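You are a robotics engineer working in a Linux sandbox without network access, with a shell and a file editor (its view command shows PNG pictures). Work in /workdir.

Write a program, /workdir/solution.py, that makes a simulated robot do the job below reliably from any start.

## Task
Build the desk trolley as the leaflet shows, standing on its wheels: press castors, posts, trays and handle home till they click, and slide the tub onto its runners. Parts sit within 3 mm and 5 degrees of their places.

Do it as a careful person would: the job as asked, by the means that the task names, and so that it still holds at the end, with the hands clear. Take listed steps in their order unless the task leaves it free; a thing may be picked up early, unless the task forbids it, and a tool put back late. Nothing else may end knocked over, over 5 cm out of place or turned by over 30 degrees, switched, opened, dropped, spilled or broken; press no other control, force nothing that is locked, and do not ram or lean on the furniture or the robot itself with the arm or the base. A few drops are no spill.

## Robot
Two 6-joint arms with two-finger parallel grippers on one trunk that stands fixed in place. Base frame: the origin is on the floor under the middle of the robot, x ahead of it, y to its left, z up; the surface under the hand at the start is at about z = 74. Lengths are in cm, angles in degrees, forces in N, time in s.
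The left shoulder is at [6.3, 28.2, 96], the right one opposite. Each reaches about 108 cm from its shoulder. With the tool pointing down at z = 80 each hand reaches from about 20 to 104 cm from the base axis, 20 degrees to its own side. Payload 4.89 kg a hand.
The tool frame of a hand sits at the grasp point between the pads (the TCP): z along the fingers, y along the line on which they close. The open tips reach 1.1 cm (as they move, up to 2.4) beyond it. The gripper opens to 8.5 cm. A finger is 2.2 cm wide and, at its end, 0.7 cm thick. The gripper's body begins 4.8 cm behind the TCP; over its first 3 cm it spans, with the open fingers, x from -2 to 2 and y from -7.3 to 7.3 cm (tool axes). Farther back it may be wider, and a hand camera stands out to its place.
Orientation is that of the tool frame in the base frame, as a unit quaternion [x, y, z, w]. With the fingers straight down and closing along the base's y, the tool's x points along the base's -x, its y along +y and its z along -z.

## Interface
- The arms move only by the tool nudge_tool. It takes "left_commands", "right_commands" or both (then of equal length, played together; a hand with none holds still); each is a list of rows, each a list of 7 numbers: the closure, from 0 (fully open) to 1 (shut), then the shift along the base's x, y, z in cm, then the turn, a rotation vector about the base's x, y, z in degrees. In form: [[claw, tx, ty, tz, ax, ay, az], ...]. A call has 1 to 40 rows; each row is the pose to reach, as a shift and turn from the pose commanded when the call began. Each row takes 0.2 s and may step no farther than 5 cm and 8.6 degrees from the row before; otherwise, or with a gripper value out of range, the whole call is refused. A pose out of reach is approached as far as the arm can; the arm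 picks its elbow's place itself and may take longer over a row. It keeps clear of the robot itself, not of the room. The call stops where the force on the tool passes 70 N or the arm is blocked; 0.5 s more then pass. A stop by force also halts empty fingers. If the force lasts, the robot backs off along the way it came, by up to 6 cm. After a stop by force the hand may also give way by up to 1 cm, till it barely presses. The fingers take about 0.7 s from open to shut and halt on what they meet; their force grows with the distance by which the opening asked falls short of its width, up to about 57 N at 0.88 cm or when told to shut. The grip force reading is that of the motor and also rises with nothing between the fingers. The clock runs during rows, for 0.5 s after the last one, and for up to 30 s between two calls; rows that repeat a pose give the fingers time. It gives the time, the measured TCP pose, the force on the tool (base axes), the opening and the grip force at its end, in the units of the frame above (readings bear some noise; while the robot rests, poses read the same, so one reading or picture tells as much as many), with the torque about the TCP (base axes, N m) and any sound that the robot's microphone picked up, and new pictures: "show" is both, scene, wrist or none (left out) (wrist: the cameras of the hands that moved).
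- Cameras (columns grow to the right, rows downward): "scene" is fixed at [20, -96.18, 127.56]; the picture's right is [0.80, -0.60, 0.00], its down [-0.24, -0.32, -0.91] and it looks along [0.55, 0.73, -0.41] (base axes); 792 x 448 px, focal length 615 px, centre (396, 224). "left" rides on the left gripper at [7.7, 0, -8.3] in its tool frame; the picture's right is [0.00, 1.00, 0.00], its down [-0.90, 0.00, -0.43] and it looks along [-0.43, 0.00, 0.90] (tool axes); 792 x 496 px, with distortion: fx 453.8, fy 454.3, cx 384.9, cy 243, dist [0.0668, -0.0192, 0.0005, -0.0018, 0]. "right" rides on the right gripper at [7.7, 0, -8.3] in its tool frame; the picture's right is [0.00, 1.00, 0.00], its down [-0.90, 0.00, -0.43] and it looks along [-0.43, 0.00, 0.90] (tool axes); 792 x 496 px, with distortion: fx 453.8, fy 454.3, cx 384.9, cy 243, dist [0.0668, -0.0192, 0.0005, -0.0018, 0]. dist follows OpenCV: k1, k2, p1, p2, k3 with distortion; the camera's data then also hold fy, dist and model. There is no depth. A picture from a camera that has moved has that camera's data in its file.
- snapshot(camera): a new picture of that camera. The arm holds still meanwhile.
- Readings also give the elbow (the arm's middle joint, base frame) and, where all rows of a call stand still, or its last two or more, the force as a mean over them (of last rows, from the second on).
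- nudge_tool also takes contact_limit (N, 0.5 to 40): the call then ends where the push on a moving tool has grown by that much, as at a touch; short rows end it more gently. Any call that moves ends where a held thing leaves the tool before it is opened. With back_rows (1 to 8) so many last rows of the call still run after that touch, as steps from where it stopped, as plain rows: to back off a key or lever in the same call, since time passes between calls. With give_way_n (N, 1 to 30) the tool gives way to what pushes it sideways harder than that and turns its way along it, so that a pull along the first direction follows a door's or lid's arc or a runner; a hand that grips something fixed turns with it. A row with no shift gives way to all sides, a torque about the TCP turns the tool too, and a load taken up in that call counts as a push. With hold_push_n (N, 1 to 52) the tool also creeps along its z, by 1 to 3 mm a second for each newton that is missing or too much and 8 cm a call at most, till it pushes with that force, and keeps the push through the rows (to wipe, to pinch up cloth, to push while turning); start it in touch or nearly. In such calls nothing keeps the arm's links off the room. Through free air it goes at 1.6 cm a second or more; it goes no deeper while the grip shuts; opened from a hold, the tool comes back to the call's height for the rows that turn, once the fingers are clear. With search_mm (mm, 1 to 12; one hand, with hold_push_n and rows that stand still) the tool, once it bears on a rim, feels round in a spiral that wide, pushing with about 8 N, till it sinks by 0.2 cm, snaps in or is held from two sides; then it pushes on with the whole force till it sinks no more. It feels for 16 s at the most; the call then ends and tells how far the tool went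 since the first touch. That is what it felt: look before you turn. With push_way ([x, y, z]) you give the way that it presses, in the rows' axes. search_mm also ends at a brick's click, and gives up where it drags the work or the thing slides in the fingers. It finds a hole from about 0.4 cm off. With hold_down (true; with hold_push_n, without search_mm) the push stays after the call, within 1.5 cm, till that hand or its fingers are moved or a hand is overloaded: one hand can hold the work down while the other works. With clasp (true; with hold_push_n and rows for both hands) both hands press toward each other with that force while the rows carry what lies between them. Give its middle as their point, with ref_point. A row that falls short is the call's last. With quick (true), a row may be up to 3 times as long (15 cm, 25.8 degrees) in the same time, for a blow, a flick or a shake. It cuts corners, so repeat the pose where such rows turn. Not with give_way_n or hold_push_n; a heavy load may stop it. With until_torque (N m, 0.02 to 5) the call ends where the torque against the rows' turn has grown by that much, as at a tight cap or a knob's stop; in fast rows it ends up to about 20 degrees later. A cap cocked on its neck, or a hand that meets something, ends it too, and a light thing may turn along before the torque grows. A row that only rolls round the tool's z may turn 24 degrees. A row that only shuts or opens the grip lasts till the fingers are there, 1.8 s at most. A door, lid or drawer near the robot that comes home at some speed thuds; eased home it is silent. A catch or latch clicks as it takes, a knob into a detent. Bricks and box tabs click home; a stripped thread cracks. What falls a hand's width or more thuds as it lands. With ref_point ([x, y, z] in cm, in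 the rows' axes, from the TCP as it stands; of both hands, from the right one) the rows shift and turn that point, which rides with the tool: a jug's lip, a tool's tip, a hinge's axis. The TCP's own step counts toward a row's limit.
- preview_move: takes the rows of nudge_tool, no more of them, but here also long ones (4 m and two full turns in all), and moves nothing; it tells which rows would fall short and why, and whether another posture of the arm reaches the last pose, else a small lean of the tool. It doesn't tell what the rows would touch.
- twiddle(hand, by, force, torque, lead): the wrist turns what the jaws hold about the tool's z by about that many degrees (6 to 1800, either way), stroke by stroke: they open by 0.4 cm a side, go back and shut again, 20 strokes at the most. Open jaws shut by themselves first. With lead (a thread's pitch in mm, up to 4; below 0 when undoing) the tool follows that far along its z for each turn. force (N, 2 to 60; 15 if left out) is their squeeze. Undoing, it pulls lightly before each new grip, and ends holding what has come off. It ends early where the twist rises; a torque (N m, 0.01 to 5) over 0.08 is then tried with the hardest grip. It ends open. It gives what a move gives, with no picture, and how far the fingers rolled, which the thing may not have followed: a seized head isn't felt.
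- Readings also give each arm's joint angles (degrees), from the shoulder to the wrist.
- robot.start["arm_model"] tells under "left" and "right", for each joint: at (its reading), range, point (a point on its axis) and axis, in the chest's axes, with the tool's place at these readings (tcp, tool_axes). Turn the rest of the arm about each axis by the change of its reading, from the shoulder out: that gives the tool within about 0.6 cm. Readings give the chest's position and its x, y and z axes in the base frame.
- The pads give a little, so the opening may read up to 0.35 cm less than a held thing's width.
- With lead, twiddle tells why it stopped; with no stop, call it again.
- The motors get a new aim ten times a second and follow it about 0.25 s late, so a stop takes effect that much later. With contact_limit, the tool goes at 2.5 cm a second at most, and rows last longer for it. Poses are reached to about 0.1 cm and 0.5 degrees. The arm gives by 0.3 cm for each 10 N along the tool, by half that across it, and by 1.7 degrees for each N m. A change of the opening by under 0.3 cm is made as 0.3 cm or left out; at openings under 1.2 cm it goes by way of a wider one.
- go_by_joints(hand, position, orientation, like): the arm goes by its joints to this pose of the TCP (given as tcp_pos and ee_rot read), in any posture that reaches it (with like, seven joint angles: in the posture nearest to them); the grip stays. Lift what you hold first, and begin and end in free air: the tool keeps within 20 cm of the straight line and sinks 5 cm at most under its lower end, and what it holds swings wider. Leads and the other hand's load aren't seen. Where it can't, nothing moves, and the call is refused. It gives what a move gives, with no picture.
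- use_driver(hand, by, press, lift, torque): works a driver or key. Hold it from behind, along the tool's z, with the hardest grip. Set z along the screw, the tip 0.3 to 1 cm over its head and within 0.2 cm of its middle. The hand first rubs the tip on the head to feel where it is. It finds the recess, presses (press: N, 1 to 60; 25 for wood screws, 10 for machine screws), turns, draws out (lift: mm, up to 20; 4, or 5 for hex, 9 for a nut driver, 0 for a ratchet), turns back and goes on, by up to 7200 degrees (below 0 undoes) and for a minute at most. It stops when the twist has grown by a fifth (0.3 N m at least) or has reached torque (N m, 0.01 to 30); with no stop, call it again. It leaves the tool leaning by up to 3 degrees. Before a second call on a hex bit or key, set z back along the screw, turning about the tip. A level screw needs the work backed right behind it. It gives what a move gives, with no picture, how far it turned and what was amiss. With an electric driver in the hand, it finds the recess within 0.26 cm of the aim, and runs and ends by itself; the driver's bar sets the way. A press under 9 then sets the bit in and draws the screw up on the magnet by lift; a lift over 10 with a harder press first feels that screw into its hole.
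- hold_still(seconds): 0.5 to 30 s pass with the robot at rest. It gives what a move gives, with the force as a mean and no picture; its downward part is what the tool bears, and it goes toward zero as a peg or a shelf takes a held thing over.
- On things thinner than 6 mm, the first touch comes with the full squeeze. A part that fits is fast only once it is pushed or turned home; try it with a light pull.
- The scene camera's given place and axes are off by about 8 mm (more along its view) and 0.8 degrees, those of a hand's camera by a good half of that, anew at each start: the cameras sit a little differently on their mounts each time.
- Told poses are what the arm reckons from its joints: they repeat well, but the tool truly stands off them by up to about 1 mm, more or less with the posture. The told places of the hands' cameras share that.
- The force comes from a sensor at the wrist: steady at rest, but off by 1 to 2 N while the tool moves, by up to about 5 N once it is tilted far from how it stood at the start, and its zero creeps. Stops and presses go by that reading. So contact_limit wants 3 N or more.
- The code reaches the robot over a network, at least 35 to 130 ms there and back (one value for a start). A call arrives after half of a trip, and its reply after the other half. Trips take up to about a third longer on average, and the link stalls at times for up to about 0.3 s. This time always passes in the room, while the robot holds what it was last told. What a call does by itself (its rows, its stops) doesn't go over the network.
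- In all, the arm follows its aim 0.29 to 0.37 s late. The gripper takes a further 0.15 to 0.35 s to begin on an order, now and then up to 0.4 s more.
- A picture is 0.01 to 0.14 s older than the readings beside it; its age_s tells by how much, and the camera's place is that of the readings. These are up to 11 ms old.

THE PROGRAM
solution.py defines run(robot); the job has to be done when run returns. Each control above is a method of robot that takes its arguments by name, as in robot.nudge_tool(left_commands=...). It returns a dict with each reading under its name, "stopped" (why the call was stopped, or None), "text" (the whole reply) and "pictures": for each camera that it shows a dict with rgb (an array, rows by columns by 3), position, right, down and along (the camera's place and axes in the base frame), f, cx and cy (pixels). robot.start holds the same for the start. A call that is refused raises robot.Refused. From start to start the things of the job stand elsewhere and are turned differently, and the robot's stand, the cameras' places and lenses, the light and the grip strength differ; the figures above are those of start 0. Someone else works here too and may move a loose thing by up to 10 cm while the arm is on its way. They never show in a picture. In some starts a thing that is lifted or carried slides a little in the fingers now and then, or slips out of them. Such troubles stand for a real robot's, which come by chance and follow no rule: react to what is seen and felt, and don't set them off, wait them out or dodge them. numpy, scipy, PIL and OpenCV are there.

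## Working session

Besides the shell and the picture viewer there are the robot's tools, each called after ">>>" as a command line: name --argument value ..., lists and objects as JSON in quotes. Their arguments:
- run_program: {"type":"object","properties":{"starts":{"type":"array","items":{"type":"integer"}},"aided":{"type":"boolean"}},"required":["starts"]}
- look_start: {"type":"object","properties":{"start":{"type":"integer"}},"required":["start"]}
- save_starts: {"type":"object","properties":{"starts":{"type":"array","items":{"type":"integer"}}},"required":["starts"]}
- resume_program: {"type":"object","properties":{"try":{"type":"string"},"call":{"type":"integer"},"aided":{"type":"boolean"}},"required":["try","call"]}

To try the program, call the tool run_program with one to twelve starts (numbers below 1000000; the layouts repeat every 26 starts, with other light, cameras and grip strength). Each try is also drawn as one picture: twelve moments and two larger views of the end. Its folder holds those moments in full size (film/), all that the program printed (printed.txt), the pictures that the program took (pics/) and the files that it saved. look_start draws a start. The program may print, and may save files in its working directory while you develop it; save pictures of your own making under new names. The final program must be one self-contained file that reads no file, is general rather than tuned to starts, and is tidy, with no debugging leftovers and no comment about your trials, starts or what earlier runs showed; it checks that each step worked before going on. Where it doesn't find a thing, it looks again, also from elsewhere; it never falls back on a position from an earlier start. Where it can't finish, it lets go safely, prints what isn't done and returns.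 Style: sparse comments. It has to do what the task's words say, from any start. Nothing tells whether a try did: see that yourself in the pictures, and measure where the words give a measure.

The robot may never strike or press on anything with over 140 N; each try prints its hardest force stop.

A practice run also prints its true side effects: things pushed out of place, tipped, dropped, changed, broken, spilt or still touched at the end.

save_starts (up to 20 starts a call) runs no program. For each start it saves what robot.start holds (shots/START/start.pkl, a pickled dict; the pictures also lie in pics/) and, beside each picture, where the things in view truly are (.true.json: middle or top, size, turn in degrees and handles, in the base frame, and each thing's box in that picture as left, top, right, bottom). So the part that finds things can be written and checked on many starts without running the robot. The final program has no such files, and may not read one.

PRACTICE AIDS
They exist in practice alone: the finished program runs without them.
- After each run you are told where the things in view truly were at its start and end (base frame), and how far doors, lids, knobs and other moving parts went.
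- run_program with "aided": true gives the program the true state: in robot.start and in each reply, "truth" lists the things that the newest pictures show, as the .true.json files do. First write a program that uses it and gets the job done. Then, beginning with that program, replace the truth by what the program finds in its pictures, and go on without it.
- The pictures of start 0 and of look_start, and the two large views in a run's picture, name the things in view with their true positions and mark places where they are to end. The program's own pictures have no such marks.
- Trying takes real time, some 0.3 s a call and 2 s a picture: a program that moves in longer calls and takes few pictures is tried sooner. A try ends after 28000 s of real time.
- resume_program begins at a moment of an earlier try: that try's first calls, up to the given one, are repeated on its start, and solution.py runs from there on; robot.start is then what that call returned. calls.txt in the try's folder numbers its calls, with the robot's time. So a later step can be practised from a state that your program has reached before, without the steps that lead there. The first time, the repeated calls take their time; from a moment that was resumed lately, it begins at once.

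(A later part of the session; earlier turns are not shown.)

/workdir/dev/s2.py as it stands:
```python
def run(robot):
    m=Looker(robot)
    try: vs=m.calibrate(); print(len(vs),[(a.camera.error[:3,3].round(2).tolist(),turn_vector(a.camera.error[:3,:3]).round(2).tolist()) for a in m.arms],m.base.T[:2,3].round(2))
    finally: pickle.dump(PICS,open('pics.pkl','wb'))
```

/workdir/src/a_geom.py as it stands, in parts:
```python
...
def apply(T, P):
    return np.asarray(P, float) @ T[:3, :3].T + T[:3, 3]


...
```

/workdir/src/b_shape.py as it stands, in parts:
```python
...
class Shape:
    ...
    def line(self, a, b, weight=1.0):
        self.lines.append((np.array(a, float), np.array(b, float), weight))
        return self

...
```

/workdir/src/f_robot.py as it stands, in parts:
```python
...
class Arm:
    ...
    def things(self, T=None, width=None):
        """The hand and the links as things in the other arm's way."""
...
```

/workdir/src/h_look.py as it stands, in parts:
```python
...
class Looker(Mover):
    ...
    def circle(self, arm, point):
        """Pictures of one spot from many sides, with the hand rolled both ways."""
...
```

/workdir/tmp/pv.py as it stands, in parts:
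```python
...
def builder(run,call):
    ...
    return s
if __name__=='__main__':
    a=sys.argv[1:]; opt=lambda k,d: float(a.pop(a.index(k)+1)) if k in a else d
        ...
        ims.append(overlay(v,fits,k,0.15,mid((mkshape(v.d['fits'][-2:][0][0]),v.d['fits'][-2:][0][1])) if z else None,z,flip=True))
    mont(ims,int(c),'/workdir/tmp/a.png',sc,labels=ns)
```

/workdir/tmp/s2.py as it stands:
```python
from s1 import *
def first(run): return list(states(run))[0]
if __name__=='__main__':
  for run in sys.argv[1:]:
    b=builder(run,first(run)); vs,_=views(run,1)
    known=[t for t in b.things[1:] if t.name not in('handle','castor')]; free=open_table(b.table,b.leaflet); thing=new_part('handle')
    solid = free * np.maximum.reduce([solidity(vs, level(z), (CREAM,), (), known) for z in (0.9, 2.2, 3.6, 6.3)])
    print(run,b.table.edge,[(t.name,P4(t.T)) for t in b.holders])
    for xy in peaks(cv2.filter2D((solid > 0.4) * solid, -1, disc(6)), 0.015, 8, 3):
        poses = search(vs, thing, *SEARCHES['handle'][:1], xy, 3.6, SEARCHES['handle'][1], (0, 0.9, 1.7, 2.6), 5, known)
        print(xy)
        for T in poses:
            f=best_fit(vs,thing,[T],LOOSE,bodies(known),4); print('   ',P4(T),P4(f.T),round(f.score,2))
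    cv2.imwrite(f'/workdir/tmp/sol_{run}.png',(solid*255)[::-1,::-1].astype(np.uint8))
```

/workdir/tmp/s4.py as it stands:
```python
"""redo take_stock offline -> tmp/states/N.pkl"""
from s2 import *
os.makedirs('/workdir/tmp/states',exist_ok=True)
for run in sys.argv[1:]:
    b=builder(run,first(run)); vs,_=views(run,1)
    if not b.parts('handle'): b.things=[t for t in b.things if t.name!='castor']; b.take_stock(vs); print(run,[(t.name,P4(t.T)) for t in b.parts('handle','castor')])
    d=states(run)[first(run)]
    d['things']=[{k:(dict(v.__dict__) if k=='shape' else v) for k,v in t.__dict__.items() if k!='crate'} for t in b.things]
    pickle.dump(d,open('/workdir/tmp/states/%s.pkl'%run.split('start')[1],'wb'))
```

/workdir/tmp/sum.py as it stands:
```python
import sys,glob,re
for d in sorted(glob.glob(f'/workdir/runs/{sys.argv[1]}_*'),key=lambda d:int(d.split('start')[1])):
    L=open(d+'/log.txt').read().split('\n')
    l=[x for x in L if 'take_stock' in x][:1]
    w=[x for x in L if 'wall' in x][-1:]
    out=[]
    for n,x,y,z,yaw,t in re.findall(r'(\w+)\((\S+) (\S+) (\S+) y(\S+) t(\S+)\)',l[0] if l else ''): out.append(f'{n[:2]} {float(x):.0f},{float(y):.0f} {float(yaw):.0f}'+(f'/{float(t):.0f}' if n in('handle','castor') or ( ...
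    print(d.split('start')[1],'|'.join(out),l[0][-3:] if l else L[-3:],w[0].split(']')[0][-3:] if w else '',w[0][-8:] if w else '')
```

>>> run_program --starts '[0,15,16,17,18,19,20,21,22,23,24,25]'

```text
start 0: the program ran to its end; ended at 80 s after 55 calls; force stops 0; side effects: none; picture: runs/045_start0/film.png
truly, at the start (base frame, cm): desk trolley base middle [81.5, -11.5, 75.3], turned -90.0 degrees; small hanging tub middle [68.2, -46.8, 75.8], turned -91.0 degrees; small castor middle [65.5, -22.8, 74.7], turned -5.0 degrees; small castor middle [68.9, -17.8, 74.7], turned -5.0 degrees; small castor middle [84.4, -33.4, 74.7], turned 143.0 degrees; small castor middle [63.6, -16.3, 74.7], turned -46.0 degrees; short post middle [64.3, 33.3, 79.5], turned -92.0 degrees; short post middle [64.1, 28.3, 79.5], turned -92.0 degrees; short post middle [63.9, 23.3, 79.5], turned -92.0 degrees; short post middle [63.7, 18.3, 79.5], turned -92.0 degrees; desk trolley shelf middle [92.6, 27.0, 75.3], turned -26.0 degrees; desk trolley top middle [93.9, -50.8, 75.8], turned 162.0 degrees; small push handle middle [74.6, 7.1, 78.3], turned -94.0 degrees; short post middle [69.7, 33.1, 79.5], turned -92.0 degrees; short post middle [69.5, 28.1, 79.5], turned -92.0 degrees; short post middle [69.3, 23.1, 79.5], turned -92.0 degrees
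truly, at the end (base frame, cm): desk trolley base middle [81.5, -11.5, 75.3], turned -90.0 degrees; small hanging tub middle [68.2, -46.8, 75.8], turned -91.0 degrees; small castor middle [65.5, -22.8, 74.7], turned -5.0 degrees; small castor middle [68.9, -17.8, 74.7], turned -5.0 degrees; small castor middle [84.4, -33.4, 74.7], turned 143.0 degrees; small castor middle [63.6, -16.3, 74.7], turned -46.0 degrees; short post middle [64.3, 33.3, 79.5], turned -92.0 degrees; short post middle [64.1, 28.3, 79.5], turned -92.0 degrees; short post middle [63.9, 23.3, 79.5], turned -92.0 degrees; short post middle [63.7, 18.3, 79.5], turned -92.0 degrees; desk trolley shelf middle [92.6, 27.0, 75.3], turned -26.0 degrees; desk trolley top middle [93.9, -50.8, 75.8], turned 162.0 degrees; small push handle middle [74.6, 7.1, 78.3], turned -94.0 degrees; short post middle [69.7, 33.1, 79.5], turned -92.0 degrees; short post middle [69.5, 28.1, 79.5], turned -92.0 degrees; short post middle [69.3, 23.1, 79.5], turned -92.0 degrees

start 15: the program ran to its end; ended at 84 s after 55 calls; force stops 0; side effects: none; picture: runs/045_start15/film.png
truly, at the start (base frame, cm): desk trolley base middle [81.5, -11.5, 75.3], turned -90.0 degrees; small hanging tub middle [70.2, -52.6, 75.8], turned -83.0 degrees; small castor middle [93.1, -15.8, 74.7], turned -114.0 degrees; small castor middle [91.1, -25.5, 74.7], turned 54.0 degrees; small castor middle [65.5, -9.8, 74.7], turned 95.0 degrees; small castor middle [69.1, -21.6, 74.6], turned -69.0 degrees; short post middle [66.1, 33.6, 79.5], turned -78.0 degrees; short post middle [67.2, 28.7, 79.5], turned -78.0 degrees; short post middle [68.2, 23.8, 79.5], turned -78.0 degrees; short post middle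 [69.3, 18.9, 79.5], turned -78.0 degrees; desk trolley shelf middle [96.5, 29.2, 75.3], turned 53.0 degrees; desk trolley top middle [91.8, -49.9, 75.8], turned -16.0 degrees; small push handle middle [63.8, 5.1, 75.7], turned -163.0 degrees; short post middle [71.4, 34.7, 79.5], turned -78.0 degrees; short post middle [72.4, 29.8, 79.5], turned -78.0 degrees; short post middle [73.5, 24.9, 79.5], turned -78.0 degrees
truly, at the end (base frame, cm): desk trolley base middle [81.5, -11.5, 75.3], turned -90.0 degrees; small hanging tub middle [70.2, -52.6, 75.8], turned -83.0 degrees; small castor middle [93.1, -15.8, 74.7], turned -114.0 degrees; small castor middle [91.1, -25.5, 74.7], turned 54.0 degrees; small castor middle [65.5, -9.8, 74.7], turned 95.0 degrees; small castor middle [69.1, -21.6, 74.6], turned -69.0 degrees; short post middle [66.1, 33.6, 79.5], turned -78.0 degrees; short post middle [67.2, 28.7, 79.5], turned -78.0 degrees; short post middle [68.2, 23.8, 79.5], turned -78.0 degrees; short post middle [69.3, 18.9, 79.5], turned -78.0 degrees; desk trolley shelf middle [96.5, 29.2, 75.3], turned 53.0 degrees; desk trolley top middle [91.8, -49.9, 75.8], turned -16.0 degrees; small push handle middle [63.8, 5.1, 75.7], turned -163.0 degrees; short post middle [71.4, 34.7, 79.5], turned -78.0 degrees; short post middle [72.4, 29.8, 79.5], turned -78.0 degrees; short post middle [73.5, 24.9, 79.5], turned -78.0 degrees

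start 16: the program ran to its end; ended at 80 s after 55 calls; force stops 0; side effects: none; picture: runs/045_start16/film.png
truly, at the start (base frame, cm): desk trolley base middle [81.5, -11.5, 75.3], turned -90.0 degrees; small hanging tub middle [70.8, -52.1, 75.8], turned -101.0 degrees; small castor middle [69.5, -15.7, 74.7], turned 103.0 degrees; small castor middle [69.1, -4.8, 74.7], turned 105.0 degrees; small castor middle [62.0, -38.4, 74.7], turned -87.0 degrees; small castor middle [98.6, -12.6, 74.7], turned 139.0 degrees; short post middle [69.0, 30.2, 79.5], turned -82.0 degrees; short post middle [69.6, 25.2, 79.5], turned -82.0 degrees; short post middle [70.3, 20.3, 79.5], turned -82.0 degrees; short post middle [71.0, 15.3, 79.5], turned -82.0 degrees; desk trolley shelf middle [94.6, 28.6, 75.3], turned 22.0 degrees; desk trolley top middle [91.3, -46.0, 75.8], turned 112.0 degrees; small push handle middle [78.4, 4.7, 78.3], turned -86.0 degrees; short post middle [74.3, 30.9, 79.5], turned -82.0 degrees; short post middle [75.0, 25.9, 79.5], turned -82.0 degrees; short post middle [75.7, 21.0, 79.5], turned -82.0 degrees
truly, at the end (base frame, cm): desk trolley base middle [81.5, -11.5, 75.3], turned -90.0 degrees; small hanging tub middle [70.8, -52.1, 75.8], turned -101.0 degrees; small castor middle [69.5, -15.7, 74.7], turned 103.0 degrees; small castor middle [69.1, -4.8, 74.7], turned 105.0 degrees; small castor middle [62.0, -38.4, 74.7], turned -87.0 degrees; small castor middle [98.6, -12.6, 74.7], turned 139.0 degrees; short post middle [69.0, 30.2, 79.5], turned -82.0 degrees; short post middle [69.6, 25.2, 79.5], turned -82.0 degrees; short post middle [70.3, 20.3, 79.5], turned -82.0 degrees; short post middle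 [71.0, 15.3, 79.5], turned -82.0 degrees; desk trolley shelf middle [94.6, 28.6, 75.3], turned 22.0 degrees; desk trolley top middle [91.3, -46.0, 75.8], turned 112.0 degrees; small push handle middle [78.4, 4.7, 78.3], turned -86.0 degrees; short post middle [74.3, 30.9, 79.5], turned -82.0 degrees; short post middle [75.0, 25.9, 79.5], turned -82.0 degrees; short post middle [75.7, 21.0, 79.5], turned -82.0 degrees
truly, parts that move: small castor wheel turns from 0 (shut) to 360 (open) degrees: -1 at the start, -1 to -0.2 on the way, -0.2 at the end; small castor hood turns from 0 (shut) to 360 (open) degrees: 0 at the start, 0 to 0 on the way, 0 at the end

start 17: the program ran to its end; ended at 83 s after 55 calls; force stops 0; side effects: none; picture: runs/045_start17/film.png
truly, at the start (base frame, cm): desk trolley base middle [86.5, -1.5, 75.3], turned -90.0 degrees; small hanging tub middle [73.9, -50.7, 75.8], turned -167.0 degrees; small castor middle [75.7, -3.7, 74.7], turned -77.0 degrees; small castor middle [77.5, -33.6, 74.7], turned -139.0 degrees; small castor middle [65.1, -23.4, 74.6], turned 19.0 degrees; small castor middle [70.1, 0.1, 74.7], turned -80.0 degrees; short post middle [71.2, 42.9, 79.5], turned -96.0 degrees; short post middle [70.7, 37.9, 79.5], turned -96.0 degrees; short post middle [70.2, 32.9, 79.5], turned -96.0 degrees; short post middle [69.7, 28.0, 79.5], turned -96.0 degrees; desk trolley shelf middle [98.2, 36.1, 75.3], turned 68.0 degrees; desk trolley top middle [95.1, -29.7, 75.8], turned -22.0 degrees; small push handle middle [101.7, 9.6, 75.7], turned -22.0 degrees; short post middle [76.6, 42.3, 79.5], turned -96.0 degrees; short post middle [76.1, 37.4, 79.5], turned -96.0 degrees; short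 post middle [75.6, 32.4, 79.5], turned -96.0 degrees
truly, at the end (base frame, cm): desk trolley base middle [86.5, -1.5, 75.3], turned -90.0 degrees; small hanging tub middle [73.9, -50.7, 75.8], turned -167.0 degrees; small castor middle [75.7, -3.7, 74.7], turned -77.0 degrees; small castor middle [77.5, -33.6, 74.7], turned -139.0 degrees; small castor middle [65.1, -23.4, 74.6], turned 19.0 degrees; small castor middle [70.1, 0.1, 74.7], turned -80.0 degrees; short post middle [71.2, 42.9, 79.5], turned -96.0 degrees; short post middle [70.7, 37.9, 79.5], turned -96.0 degrees; short post middle [70.2, 32.9, 79.5], turned -96.0 degrees; short post middle [69.7, 28.0, 79.5], turned -96.0 degrees; desk trolley shelf middle [98.2, 36.1, 75.3], turned 68.0 degrees; desk trolley top middle [95.1, -29.7, 75.8], turned -22.0 degrees; small push handle middle [101.7, 9.6, 75.7], turned -22.0 degrees; short post middle [76.6, 42.3, 79.5], turned -96.0 degrees; short post middle [76.1, 37.4, 79.5], turned -96.0 degrees; short post middle [75.6, 32.4, 79.5], turned -96.0 degrees

start 18: the program ran to its end; ended at 86 s after 55 calls; force stops 0; side effects: none; picture: runs/045_start18/film.png
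truly, at the start (base frame, cm): desk trolley base middle [81.5, -11.5, 75.3], turned -90.0 degrees; small hanging tub middle [73.2, -50.0, 75.8], turned -88.0 degrees; small castor middle [79.3, -33.7, 74.7], turned -97.0 degrees; small castor middle [65.5, -13.0, 74.7], turned 63.0 degrees; small castor middle [63.9, -6.4, 74.7], turned 16.0 degrees; small castor middle [68.5, -20.6, 74.7], turned 92.0 degrees; short post middle [67.1, 28.2, 79.5], turned -100.0 degrees; short post middle [66.3, 23.2, 79.5], turned -100.0 degrees; short post middle [65.5, 18.3, 79.5], turned -100.0 degrees; short post middle [64.6, 13.4, 79.5], turned -100.0 degrees; desk trolley shelf middle [92.6, 24.6, 75.3], turned -149.0 degrees; desk trolley top middle [92.0, -49.7, 75.8], turned 79.0 degrees; small push handle middle [96.7, -10.6, 75.7], turned -163.0 degrees; short post middle [72.5, 27.3, 79.5], turned -100.0 degrees; short post middle [71.6, 22.3, 79.5], turned -100.0 degrees; short post middle [70.8, 17.4, 79.5], turned -100.0 degrees
truly, at the end (base frame, cm): desk trolley base middle [81.5, -11.5, 75.3], turned -90.0 degrees; small hanging tub middle [73.2, -50.0, 75.8], turned -88.0 degrees; small castor middle [79.3, -33.7, 74.7], turned -97.0 degrees; small castor middle [65.5, -13.0, 74.7], turned 63.0 degrees; small castor middle [63.9, -6.4, 74.7], turned 16.0 degrees; small castor middle [68.5, -20.6, 74.7], turned 92.0 degrees; short post middle [67.1, 28.2, 79.5], turned -100.0 degrees; short post middle [66.3, 23.2, 79.5], turned -100.0 degrees; short post middle [65.5, 18.3, 79.5], turned -100.0 degrees; short post middle [64.6, 13.4, 79.5], turned -100.0 degrees; desk trolley shelf middle [92.6, 24.6, 75.3], turned -149.0 degrees; desk trolley top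 middle [92.0, -49.7, 75.8], turned 79.0 degrees; small push handle middle [96.7, -10.6, 75.7], turned -163.0 degrees; short post middle [72.5, 27.3, 79.5], turned -100.0 degrees; short post middle [71.6, 22.3, 79.5], turned -100.0 degrees; short post middle [70.8, 17.4, 79.5], turned -100.0 degrees

start 19: the program ran to its end; ended at 83 s after 56 calls; force stops 0; side effects: none; picture: runs/045_start19/film.png
truly, at the start (base frame, cm): desk trolley base middle [81.5, -11.5, 75.3], turned -90.0 degrees; small hanging tub middle [69.4, -57.5, 75.8], turned 13.0 degrees; small castor middle [71.4, -46.4, 74.6], turned -30.0 degrees; small castor middle [63.0, -42.7, 74.7], turned 131.0 degrees; small castor middle [85.7, -31.9, 74.7], turned 105.0 degrees; small castor middle [69.3, -19.8, 74.7], turned -113.0 degrees; short post middle [67.7, 27.1, 79.5], turned -91.0 degrees; short post middle [67.6, 22.1, 79.5], turned -91.0 degrees; short post middle [67.5, 17.1, 79.5], turned -91.0 degrees; short post middle [67.4, 12.1, 79.5], turned -91.0 degrees; desk trolley shelf middle [97.8, 22.6, 75.3], turned 90.0 degrees; desk trolley top middle [87.8, -46.1, 75.8], turned 93.0 degrees; small push handle middle [83.9, 4.1, 75.7], turned -92.0 degrees; short post middle [73.1, 27.0, 79.5], turned -91.0 degrees; short post middle [73.0, 22.0, 79.5], turned -91.0 degrees; short post middle [72.9, 17.0, 79.5], turned -91.0 degrees
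truly, at the end (base frame, cm): desk trolley base middle [81.5, -11.5, 75.3], turned -90.0 degrees; small hanging tub middle [69.4, -57.5, 75.8], turned 13.0 degrees; small castor middle [63.0, -42.7, 74.7], turned 131.0 degrees; small castor middle [85.7, -31.9, 74.7], turned 105.0 degrees; small castor middle [69.3, -19.8, 74.7], turned -113.0 degrees; short post middle [67.7, 27.1, 79.5], turned -91.0 degrees; short post middle [67.6, 22.1, 79.5], turned -91.0 degrees; short post middle [67.5, 17.1, 79.5], turned -91.0 degrees; short post middle [67.4, 12.1, 79.5], turned -91.0 degrees; desk trolley shelf middle [97.8, 22.6, 75.3], turned 90.0 degrees; desk trolley top middle [87.8, -46.1, 75.8], turned 93.0 degrees; small push handle middle [83.9, 4.1, 75.7], turned -92.0 degrees; short post middle [73.1, 27.0, 79.5], turned -91.0 degrees; short post middle [73.0, 22.0, 79.5], turned -91.0 degrees; short post middle [72.9, 17.0, 79.5], turned -91.0 degrees; short post middle [72.8, 12.0, 79.5], turned -91.0 degrees
truly, parts that move: small castor wheel turns from 0 (shut) to 360 (open) degrees: -0.8 at the start, -1 to -0.2 on the way, -1 at the end; small castor hood turns from 0 (shut) to 360 (open) degrees: 0 at the start, 0 to 0 on the way, 0 at the end

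start 20: the program ran to its end; ended at 82 s after 55 calls; force stops 0; side effects: none; picture: runs/045_start20/film.png
truly, at the start (base frame, cm): desk trolley base middle [76.5, -11.5, 75.3], turned -90.0 degrees; small hanging tub middle [66.3, -52.5, 75.8], turned 91.0 degrees; small castor middle [59.5, -41.2, 74.7], turned -6.0 degrees; small castor middle [65.8, -12.7, 74.7], turned -162.0 degrees; small castor middle [59.8, -15.8, 74.7], turned 167.0 degrees; small castor middle [69.3, -41.3, 74.7], turned 175.0 degrees; short post middle [59.7, 27.4, 79.5], turned -84.0 degrees; short post middle [60.1, 22.4, 79.5], turned -84.0 degrees; short post middle [60.6, 17.4, 79.5], turned -84.0 degrees; short post middle [61.1, 12.4, 79.5], turned -84.0 degrees; desk trolley shelf middle [91.8, 31.9, 75.3], turned -159.0 degrees; desk trolley top middle [88.8, -51.1, 75.8], turned -13.0 degrees; small push handle middle [85.5, 12.0, 75.7], turned -56.0 degrees; short post middle [65.0, 27.9, 79.5], turned -84.0 degrees; short post middle [65.5, 22.9, 79.5], turned -84.0 degrees; short post middle [66.0, 17.9, 79.5], turned -84.0 degrees
truly, at the end (base frame, cm): desk trolley base middle [76.5, -11.5, 75.3], turned -90.0 degrees; small hanging tub middle [66.3, -52.5, 75.8], turned 91.0 degrees; small castor middle [59.5, -41.2, 74.7], turned -6.0 degrees; small castor middle [65.8, -12.7, 74.7], turned -162.0 degrees; small castor middle [59.8, -15.8, 74.7], turned 167.0 degrees; small castor middle [69.3, -41.3, 74.7], turned 175.0 degrees; short post middle [59.7, 27.4, 79.5], turned -84.0 degrees; short post middle [60.1, 22.4, 79.5], turned -84.0 degrees; short post middle [60.6, 17.4, 79.5], turned -84.0 degrees; short post middle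 [61.1, 12.4, 79.5], turned -84.0 degrees; desk trolley shelf middle [91.8, 31.9, 75.3], turned -159.0 degrees; desk trolley top middle [88.8, -51.1, 75.8], turned -13.0 degrees; small push handle middle [85.5, 12.0, 75.7], turned -56.0 degrees; short post middle [65.0, 27.9, 79.5], turned -84.0 degrees; short post middle [65.5, 22.9, 79.5], turned -84.0 degrees; short post middle [66.0, 17.9, 79.5], turned -84.0 degrees
truly, parts that move: small castor hood turns from 0 (shut) to 360 (open) degrees: 0 at the start, 0 to 0 on the way, 0 at the end

start 21: the program ran to its end; ended at 81 s after 53 calls; force stops 0; side effects: none; picture: runs/045_start21/film.png
truly, at the start (base frame, cm): desk trolley base middle [86.5, -21.5, 75.3], turned -90.0 degrees; small hanging tub middle [78.6, -57.2, 75.8], turned 92.0 degrees; small castor middle [84.0, -43.9, 74.7], turned 122.0 degrees; small castor middle [88.1, -39.6, 74.7], turned -134.0 degrees; small castor middle [68.7, -20.1, 74.7], turned 91.0 degrees; short post middle [74.6, 20.9, 79.5], turned -95.0 degrees; short post middle [74.2, 15.9, 79.5], turned -95.0 degrees; short post middle [73.8, 11.0, 79.5], turned -95.0 degrees; short post middle [73.3, 6.0, 79.5], turned -95.0 degrees; desk trolley shelf middle [91.6, 15.0, 75.3], turned -92.0 degrees; desk trolley top middle [101.5, -51.2, 75.8], turned -64.0 degrees; small push handle middle [86.5, -5.7, 75.9], turned 96.0 degrees; short post middle [80.0, 20.5, 79.5], turned -95.0 degrees; short post middle [79.6, 15.5, 79.5], turned -95.0 degrees; short post middle [79.1, 10.5, 79.5], turned -95.0 degrees; short post middle [78.7, 5.5, 79.5], turned -95.0 degrees
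truly, at the end (base frame, cm): desk trolley base middle [86.5, -21.5, 75.3], turned -90.0 degrees; small hanging tub middle [78.6, -57.2, 75.8], turned 92.0 degrees; small castor middle [84.0, -43.9, 74.7], turned 122.0 degrees; small castor middle [97.5, -14.0, 74.7], turned -35.0 degrees; small castor middle [88.1, -39.6, 74.7], turned -134.0 degrees; small castor middle [68.7, -20.1, 74.7], turned 91.0 degrees; short post middle [74.6, 20.9, 79.5], turned -95.0 degrees; short post middle [74.2, 15.9, 79.5], turned -95.0 degrees; short post middle [73.8, 11.0, 79.5], turned -95.0 degrees; short post middle [73.3, 6.0, 79.5], turned -95.0 degrees; desk trolley shelf middle [91.6, 15.0, 75.3], turned -92.0 degrees; desk trolley top middle [101.5, -51.2, 75.8], turned -64.0 degrees; small push handle middle [86.5, -5.7, 75.9], turned 96.0 degrees; short post middle [80.0, 20.5, 79.5], turned -95.0 degrees; short post middle [79.6, 15.5, 79.5], turned -95.0 degrees; short post middle [79.1, 10.5, 79.5], turned -95.0 degrees
truly, parts that move: small castor wheel turns from 0 (shut) to 360 (open) degrees: 3.8 at the start, 3.8 to 3.8 on the way, 3.8 at the end

start 22: the program ran to its end; ended at 82 s after 55 calls; force stops 0; side effects: none; picture: runs/045_start22/film.png
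truly, at the start (base frame, cm): desk trolley base middle [76.5, -16.5, 75.3], turned -90.0 degrees; small hanging tub middle [66.3, -62.2, 75.8], turned -152.0 degrees; small castor middle [62.6, -23.1, 74.7], turned 59.0 degrees; small castor middle [61.0, -27.6, 74.7], turned -142.0 degrees; small castor middle [57.3, -47.7, 74.7], turned -103.0 degrees; small castor middle [58.2, -1.4, 74.7], turned -70.0 degrees; short post middle [62.6, 28.5, 79.5], turned -89.0 degrees; short post middle [62.7, 23.5, 79.5], turned -89.0 degrees; short post middle [62.7, 18.5, 79.5], turned -89.0 degrees; short post middle [62.8, 13.5, 79.5], turned -89.0 degrees; desk trolley shelf middle [85.6, 21.6, 75.3], turned 117.0 degrees; desk trolley top middle [91.8, -54.3, 75.8], turned 83.0 degrees; small push handle middle [76.1, -0.9, 78.3], turned -86.0 degrees; short post middle [68.0, 28.6, 79.5], turned -89.0 degrees; short post middle [68.1, 23.6, 79.5], turned -89.0 degrees; short post middle [68.1, 18.6, 79.5], turned -89.0 degrees
truly, at the end (base frame, cm): desk trolley base middle [76.5, -16.5, 75.3], turned -90.0 degrees; small hanging tub middle [66.3, -62.2, 75.8], turned -152.0 degrees; small castor middle [62.6, -23.1, 74.7], turned 59.0 degrees; small castor middle [61.0, -27.6, 74.7], turned -142.0 degrees; small castor middle [58.2, -1.4, 74.7], turned -70.0 degrees; desk trolley shelf middle [85.6, 21.6, 75.3], turned 117.0 degrees; desk trolley top middle [91.8, -54.3, 75.8], turned 83.0 degrees; small push handle middle [76.1, -0.9, 78.3], turned -86.0 degrees; handle block middle [76.0, 0.3, 74.9], turned -86.0 degrees; small castor wheel middle [64.0, -20.8, 75.7], turned to -0.1 degrees (shut 0.0, open 360.0); small castor hood middle [63.6, -21.3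, 75.4], turned to 0.0 degrees (shut 0.0, open 360.0); leaflet middle [106.4, -18.1, 87.3], turned -89.0 degrees; small castor wheel middle [59.2, -3.9, 75.7], turned to -0.4 degrees (shut 0.0, open 360.0); small castor hood middle [58.9, -3.3, 75.4], turned to 0.0 degrees (shut 0.0, open 360.0); small castor hood middle [59.4, -28.9, 75.4], turned to 0.0 degrees (shut 0.0, open 360.0); small castor wheel middle [58.9, -29.3, 75.7], turned to -1.0 degrees (shut 0.0, open 360.0)
truly, parts that move: small castor wheel turns from 0 (shut) to 360 (open) degrees: -1 at the start, -1 to -0.1 on the way, -0.1 at the end; small castor hood turns from 0 (shut) to 360 (open) degrees: 0 at the start, 0 to 0 on the way, 0 at the end; small castor wheel turns from 0 (shut) to 360 (open) degrees: -0.1 at the start, -0.1 to -0.1 on the way, -0.1 at the end; small castor hood turns from 0 (shut) to 360 (open) degrees: 0 at the start, 0 to 0 on the way, 0 at the end; small castor wheel turns from 0 (shut) to 360 (open) degrees: -0.4 at the start, -0.4 to -0.4 on the way, -0.4 at the end; small castor hood turns from 0 (shut) to 360 (open) degrees: 0 at the start, 0 to 0 on the way, 0 at the end; small castor hood turns from 0 (shut) to 360 (open) degrees: 0 at the start, 0 to 0 on the way, 0 at the end; small castor wheel turns from 0 (shut) to 360 (open) degrees: -1 at the start, -1 to -1 on the way, -1 at the end

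start 23: the program ran to its end; ended at 84 s after 53 calls; force stops 0; side effects: none; picture: runs/045_start23/film.png
truly, at the start (base frame, cm): desk trolley base middle [86.5, -21.5, 75.3], turned -90.0 degrees; small hanging tub middle [88.9, -67.5, 75.8], turned -9.0 degrees; small castor middle [93.1, -48.3, 74.7], turned 156.0 degrees; small castor middle [89.3, -37.2, 74.7], turned -61.0 degrees; small castor middle [71.0, -22.7, 74.7], turned 36.0 degrees; small castor middle [98.1, -36.1, 74.7], turned -30.0 degrees; short post middle [76.6, 17.6, 79.5], turned -88.0 degrees; short post middle [76.8, 12.6, 79.5], turned -88.0 degrees; short post middle [76.9, 7.6, 79.5], turned -88.0 degrees; short post middle [77.0, 2.6, 79.5], turned -88.0 degrees; desk trolley shelf middle [98.5, 17.3, 75.3], turned 77.0 degrees; desk trolley top middle [109.0, -49.5, 75.8], turned -89.0 degrees; small push handle middle [100.8, -15.7, 75.7], turned -151.0 degrees; short post middle [82.0, 17.8, 79.5], turned -88.0 degrees; short post middle [82.2, 12.8, 79.5], turned -88.0 degrees; short post middle [82.3, 7.8, 79.5], turned -88.0 degrees
truly, at the end (base frame, cm): desk trolley base middle [86.5, -21.5, 75.3], turned -90.0 degrees; small hanging tub middle [88.9, -67.5, 75.8], turned -9.0 degrees; small castor middle [93.1, -48.3, 74.7], turned 156.0 degrees; small castor middle [89.3, -37.2, 74.7], turned -61.0 degrees; small castor middle [71.0, -22.7, 74.7], turned 36.0 degrees; small castor middle [98.1, -36.1, 74.7], turned -30.0 degrees; short post middle [76.6, 17.6, 79.5], turned -88.0 degrees; short post middle [76.8, 12.6, 79.5], turned -88.0 degrees; short post middle [76.9, 7.6, 79.5], turned -88.0 degrees; short post middle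 [77.0, 2.6, 79.5], turned -88.0 degrees; desk trolley shelf middle [98.5, 17.3, 75.3], turned 77.0 degrees; desk trolley top middle [109.0, -49.5, 75.8], turned -89.0 degrees; small push handle middle [100.8, -15.7, 75.7], turned -151.0 degrees; short post middle [82.0, 17.8, 79.5], turned -88.0 degrees; short post middle [82.2, 12.8, 79.5], turned -88.0 degrees; short post middle [82.3, 7.8, 79.5], turned -88.0 degrees

start 24: the program ran to its end; ended at 78 s after 55 calls; force stops 0; side effects: none; picture: runs/045_start24/film.png
truly, at the start (base frame, cm): desk trolley base middle [76.5, -1.5, 75.3], turned -90.0 degrees; small hanging tub middle [65.2, -46.6, 75.8], turned -174.0 degrees; small castor middle [65.5, -4.9, 74.7], turned -74.0 degrees; small castor middle [59.2, -3.9, 74.7], turned -77.0 degrees; small castor middle [70.9, -31.7, 74.6], turned 98.0 degrees; small castor middle [62.6, -11.1, 74.7], turned 86.0 degrees; short post middle [61.3, 43.1, 79.5], turned -84.0 degrees; short post middle [61.8, 38.2, 79.5], turned -84.0 degrees; short post middle [62.3, 33.2, 79.5], turned -84.0 degrees; short post middle [62.8, 28.2, 79.5], turned -84.0 degrees; desk trolley shelf middle [89.7, 28.2, 75.3], turned 134.0 degrees; desk trolley top middle [85.4, -31.3, 75.8], turned -93.0 degrees; small push handle middle [67.6, 19.3, 78.3], turned -87.0 degrees; short post middle [66.7, 43.7, 79.5], turned -84.0 degrees; short post middle [67.2, 38.7, 79.5], turned -84.0 degrees; short post middle [67.7, 33.7, 79.5], turned -84.0 degrees
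truly, at the end (base frame, cm): desk trolley base middle [76.5, -1.5, 75.3], turned -90.0 degrees; small hanging tub middle [65.2, -46.6, 75.8], turned -174.0 degrees; small castor middle [65.5, -4.9, 74.7], turned -74.0 degrees; small castor middle [59.2, -3.9, 74.7], turned -77.0 degrees; small castor middle [62.6, -11.1, 74.7], turned 86.0 degrees; short post middle [61.3, 43.1, 79.5], turned -84.0 degrees; short post middle [61.8, 38.2, 79.5], turned -84.0 degrees; short post middle [62.3, 33.2, 79.5], turned -84.0 degrees; short post middle [62.8, 28.2, 79.5], turned -84.0 degrees; desk trolley shelf middle [89.7, 28.2, 75.3], turned 134.0 degrees; desk trolley top middle [85.4, -31.3, 75.8], turned -93.0 degrees; small push handle middle [67.6, 19.3, 78.3], turned -87.0 degrees; short post middle [66.7, 43.7, 79.5], turned -84.0 degrees; short post middle [67.2, 38.7, 79.5], turned -84.0 degrees; short post middle [67.7, 33.7, 79.5], turned -84.0 degrees; short post middle [68.2, 28.8, 79.5], turned -84.0 degrees
truly, parts that move: small castor hood turns from 0 (shut) to 360 (open) degrees: -0.1 at the start, -0.5 to -0.1 on the way, -0.5 at the end; small castor wheel turns from 0 (shut) to 360 (open) degrees: -20.7 at the start, -20.7 to -20.7 on the way, -20.7 at the end

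start 25: the program ran to its end; ended at 78 s after 53 calls; force stops 0; side effects: none; picture: runs/045_start25/film.png
truly, at the start (base frame, cm): desk trolley base middle [86.5, -16.5, 75.3], turned -90.0 degrees; small hanging tub middle [76.7, -53.6, 75.8], turned 10.0 degrees; small castor middle [71.2, -20.8, 74.7], turned -144.0 degrees; small castor middle [98.4, -11.3, 74.7], turned -15.0 degrees; small castor middle [67.3, -24.7, 74.7], turned 133.0 degrees; small castor middle [96.8, -31.2, 74.7], turned -28.0 degrees; short post middle [76.3, 29.3, 79.5], turned -100.0 degrees; short post middle [75.5, 24.4, 79.5], turned -100.0 degrees; short post middle [74.6, 19.4, 79.5], turned -100.0 degrees; short post middle [73.8, 14.5, 79.5], turned -100.0 degrees; desk trolley shelf middle [98.9, 17.8, 75.3], turned -177.0 degrees; desk trolley top middle [100.5, -53.6, 75.8], turned -50.0 degrees; small push handle middle [72.4, -7.9, 75.7], turned 45.0 degrees; short post middle [81.6, 28.4, 79.5], turned -100.0 degrees; short post middle [80.8, 23.5, 79.5], turned -100.0 degrees; short post middle [80.0, 18.5, 79.5], turned -100.0 degrees
truly, at the end (base frame, cm): desk trolley base middle [86.5, -16.5, 75.3], turned -90.0 degrees; small hanging tub middle [76.7, -53.6, 75.8], turned 10.0 degrees; small castor middle [71.2, -20.8, 74.7], turned -144.0 degrees; small castor middle [98.4, -11.3, 74.7], turned -15.0 degrees; small castor middle [67.3, -24.7, 74.7], turned 133.0 degrees; small castor middle [96.8, -31.2, 74.7], turned -28.0 degrees; short post middle [76.3, 29.3, 79.5], turned -100.0 degrees; short post middle [75.5, 24.4, 79.5], turned -100.0 degrees; short post middle [74.6, 19.4, 79.5], turned -100.0 degrees; short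 post middle [73.8, 14.5, 79.5], turned -100.0 degrees; desk trolley shelf middle [98.9, 17.8, 75.3], turned -177.0 degrees; desk trolley top middle [100.5, -53.6, 75.8], turned -50.0 degrees; small push handle middle [72.4, -7.9, 75.7], turned 45.0 degrees; short post middle [81.6, 28.4, 79.5], turned -100.0 degrees; short post middle [80.8, 23.5, 79.5], turned -100.0 degrees; short post middle [80.0, 18.5, 79.5], turned -100.0 degrees
```

```bash
cd /workdir/tmp; python3 sum.py 045; OMP_NUM_THREADS=1 python3 s4.py $(cd ../runs; ls -d 045_*) ; ls states | wc -l
```

```text
0 ba 81,-12 90|sh 93,27 154|to 94,-51 162|tu 68,-47 89|ha 75,8 -94/0|ca 84,-33 144/49|ca 69,-18 -7/50|ca 64,-16 -45/52|ca 66,-23 -6/50 3 8 30s wall 201
15 ba 82,-11 90|sh 97,29 53|to 92,-50 -16|tu 70,-53 97|ha 66,6 -163/133|ca 93,-16 -112/51|ca 91,-25 53/52|ca 66,-9 95/52|ca 69,-21 -69/66 3 8 28s wall 198
16 ba 81,-12 90|sh 95,29 22|to 91,-46 112|tu 71,-52 79|ha 78,6 -86/0|ca 69,-15 100/53|ca 69,-4 103/51|ca 98,-12 -45/83|ca 62,-39 -84/52 3 8 29s wall 200
17 ba 87,-2 90|sh 98,36 68|to 95,-30 -22|tu 74,-51 13|ha 99,11 -23/133|ca 76,-4 -72/50|ca 70,-0 -81/51|ca 77,-34 -139/52|ca 65,-24 19/67 3 8 29s wall 185
18 ba 81,-12 90|sh 92,25 31|to 92,-50 79|tu 73,-50 92|ha 99,-10 -164/134|ca 68,-20 93/48|ca 66,-13 64/50|ca 79,-34 -97/57|ca 64,-6 16/52 3 8 28s wall 192
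19 ba 82,-11 90|sh 98,23 90|to 88,-46 93|tu 69,-57 13|ha 84,7 -92/133|ca 69,-20 -116/53|ca 86,-31 -78/83|ca 59,-41 -62/69|ca 72,-47 -175/67 3 8 28s wall 201
20 ba 76,-12 90|sh 92,32 21|to 89,-51 -13|tu 66,-53 91|ha 84,14 -56/133|ca 65,-13 -160/52|ca 59,-16 168/52|ca 69,-41 172/52|ca 60,-41 -5/51 3 8 28s wall 167
21 ba 86,-21 90|sh 92,15 88|to 101,-51 -64|tu 79,-57 92|ha 87,-8 96/49|ca 84,-43 -60/83|ca 69,-20 92/52|ca 98,-14 -35/53|ca 84,-42 -60/94 3 8 27s wall 172
22 ba 76,-17 90|sh 86,22 117|to 92,-54 83|tu 66,-62 28|ha 76,0 -86/0|ca 63,-23 58/50|ca 59,-31 67/53|ca 58,-2 -69/52|ca 57,-48 -102/52 3 8 28s wall 201
23 ba 87,-21 90|sh 99,17 77|to 109,-50 -89|tu 89,-68 170|ha 103,-14 -150/133|ca 91,-41 39/62|ca 98,-36 -26/52|ca 71,-23 36/52|ca 93,-48 155/50 3 8 30s wall 185
24 ba 76,-2 90|sh 90,28 134|to 85,-31 -93|tu 65,-47 6|ha 67,21 -87/0|ca 66,-5 -75/52|ca 63,-11 85/52|ca 59,-4 -77/53|ca 70,-32 97/65 3 8 28s wall 183
25 ba 86,-16 90|sh 99,18 2|to 100,-54 -50|tu 77,-54 10|ha 70,-10 44/133|ca 97,-31 -33/52|ca 99,-11 -16/52|ca 68,-22 123/92 3 8 32s wall 188
26
```

```bash
cd /workdir/tmp && cat > plan.py <<'E'
from pv import *
COL=dict(castor=(40,40,40),holder=(60,130,190),post=(170,220,220),handle=(0,0,255),base=(150,210,220),shelf=(150,210,220),top=(120,190,200),tub=(180,230,230),leaflet=(255,255,255))
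def plan_img(b,s=4.0,extra=(),label=''):
    im=np.full((int(75*s),int(125*s),3),90,np.uint8)
    px=lambda p: (int((50-p[1])*s),int((122-p[0])*s))
    cv2.rectangle(im,px((122,50)),px((b.table.edge,-75)),(170,120,80),-1)
    balls=[]
    for t in list(b.things[1:])+list(extra):
        if t.name=='leaflet':
            c=apply(t.T,[(0,-23,0),(0,23,0)]); cv2.line(im,px(c[0]),px(c[1]),(255,255,255),2); continue
        P=apply(t.T,t.balls[:,:3])
        for p,r in zip(P,t.balls[:,3]): balls.append((p[2],p,r,t.name))
    for z,p,r,n in sorted(balls,key=lambda k:k[0]):
        c=np.array(COL.get(n,(0,255,0)))*np.clip(0.75+(z-74)/14,0,1.15)
        cv2.circle(im,px(p),max(int(r*s),1),c.tolist(),-1)
    cv2.putText(im,label,(5,20),0,0.7,(0,255,255),2)
    return im
if __name__=='__main__':
    ims=[plan_img(builder(n,None),label=n) for n in sys.argv[1:]]
    while len(ims)%3: ims.append(ims[0]*0)
    cv2.imwrite('/workdir/tmp/a.png',np.vstack([np.hstack(ims[i:i+3]) for i in range(0,len(ims),3)]))
E
python3 plan.py 0 1 2 3 4 5 6 7 8 9 10 11 && cp a.png b.png && python3 plan.py 12 13 14 15 16 17 18 19 20 21 22 23 24 25
```

```text
(no output)
```

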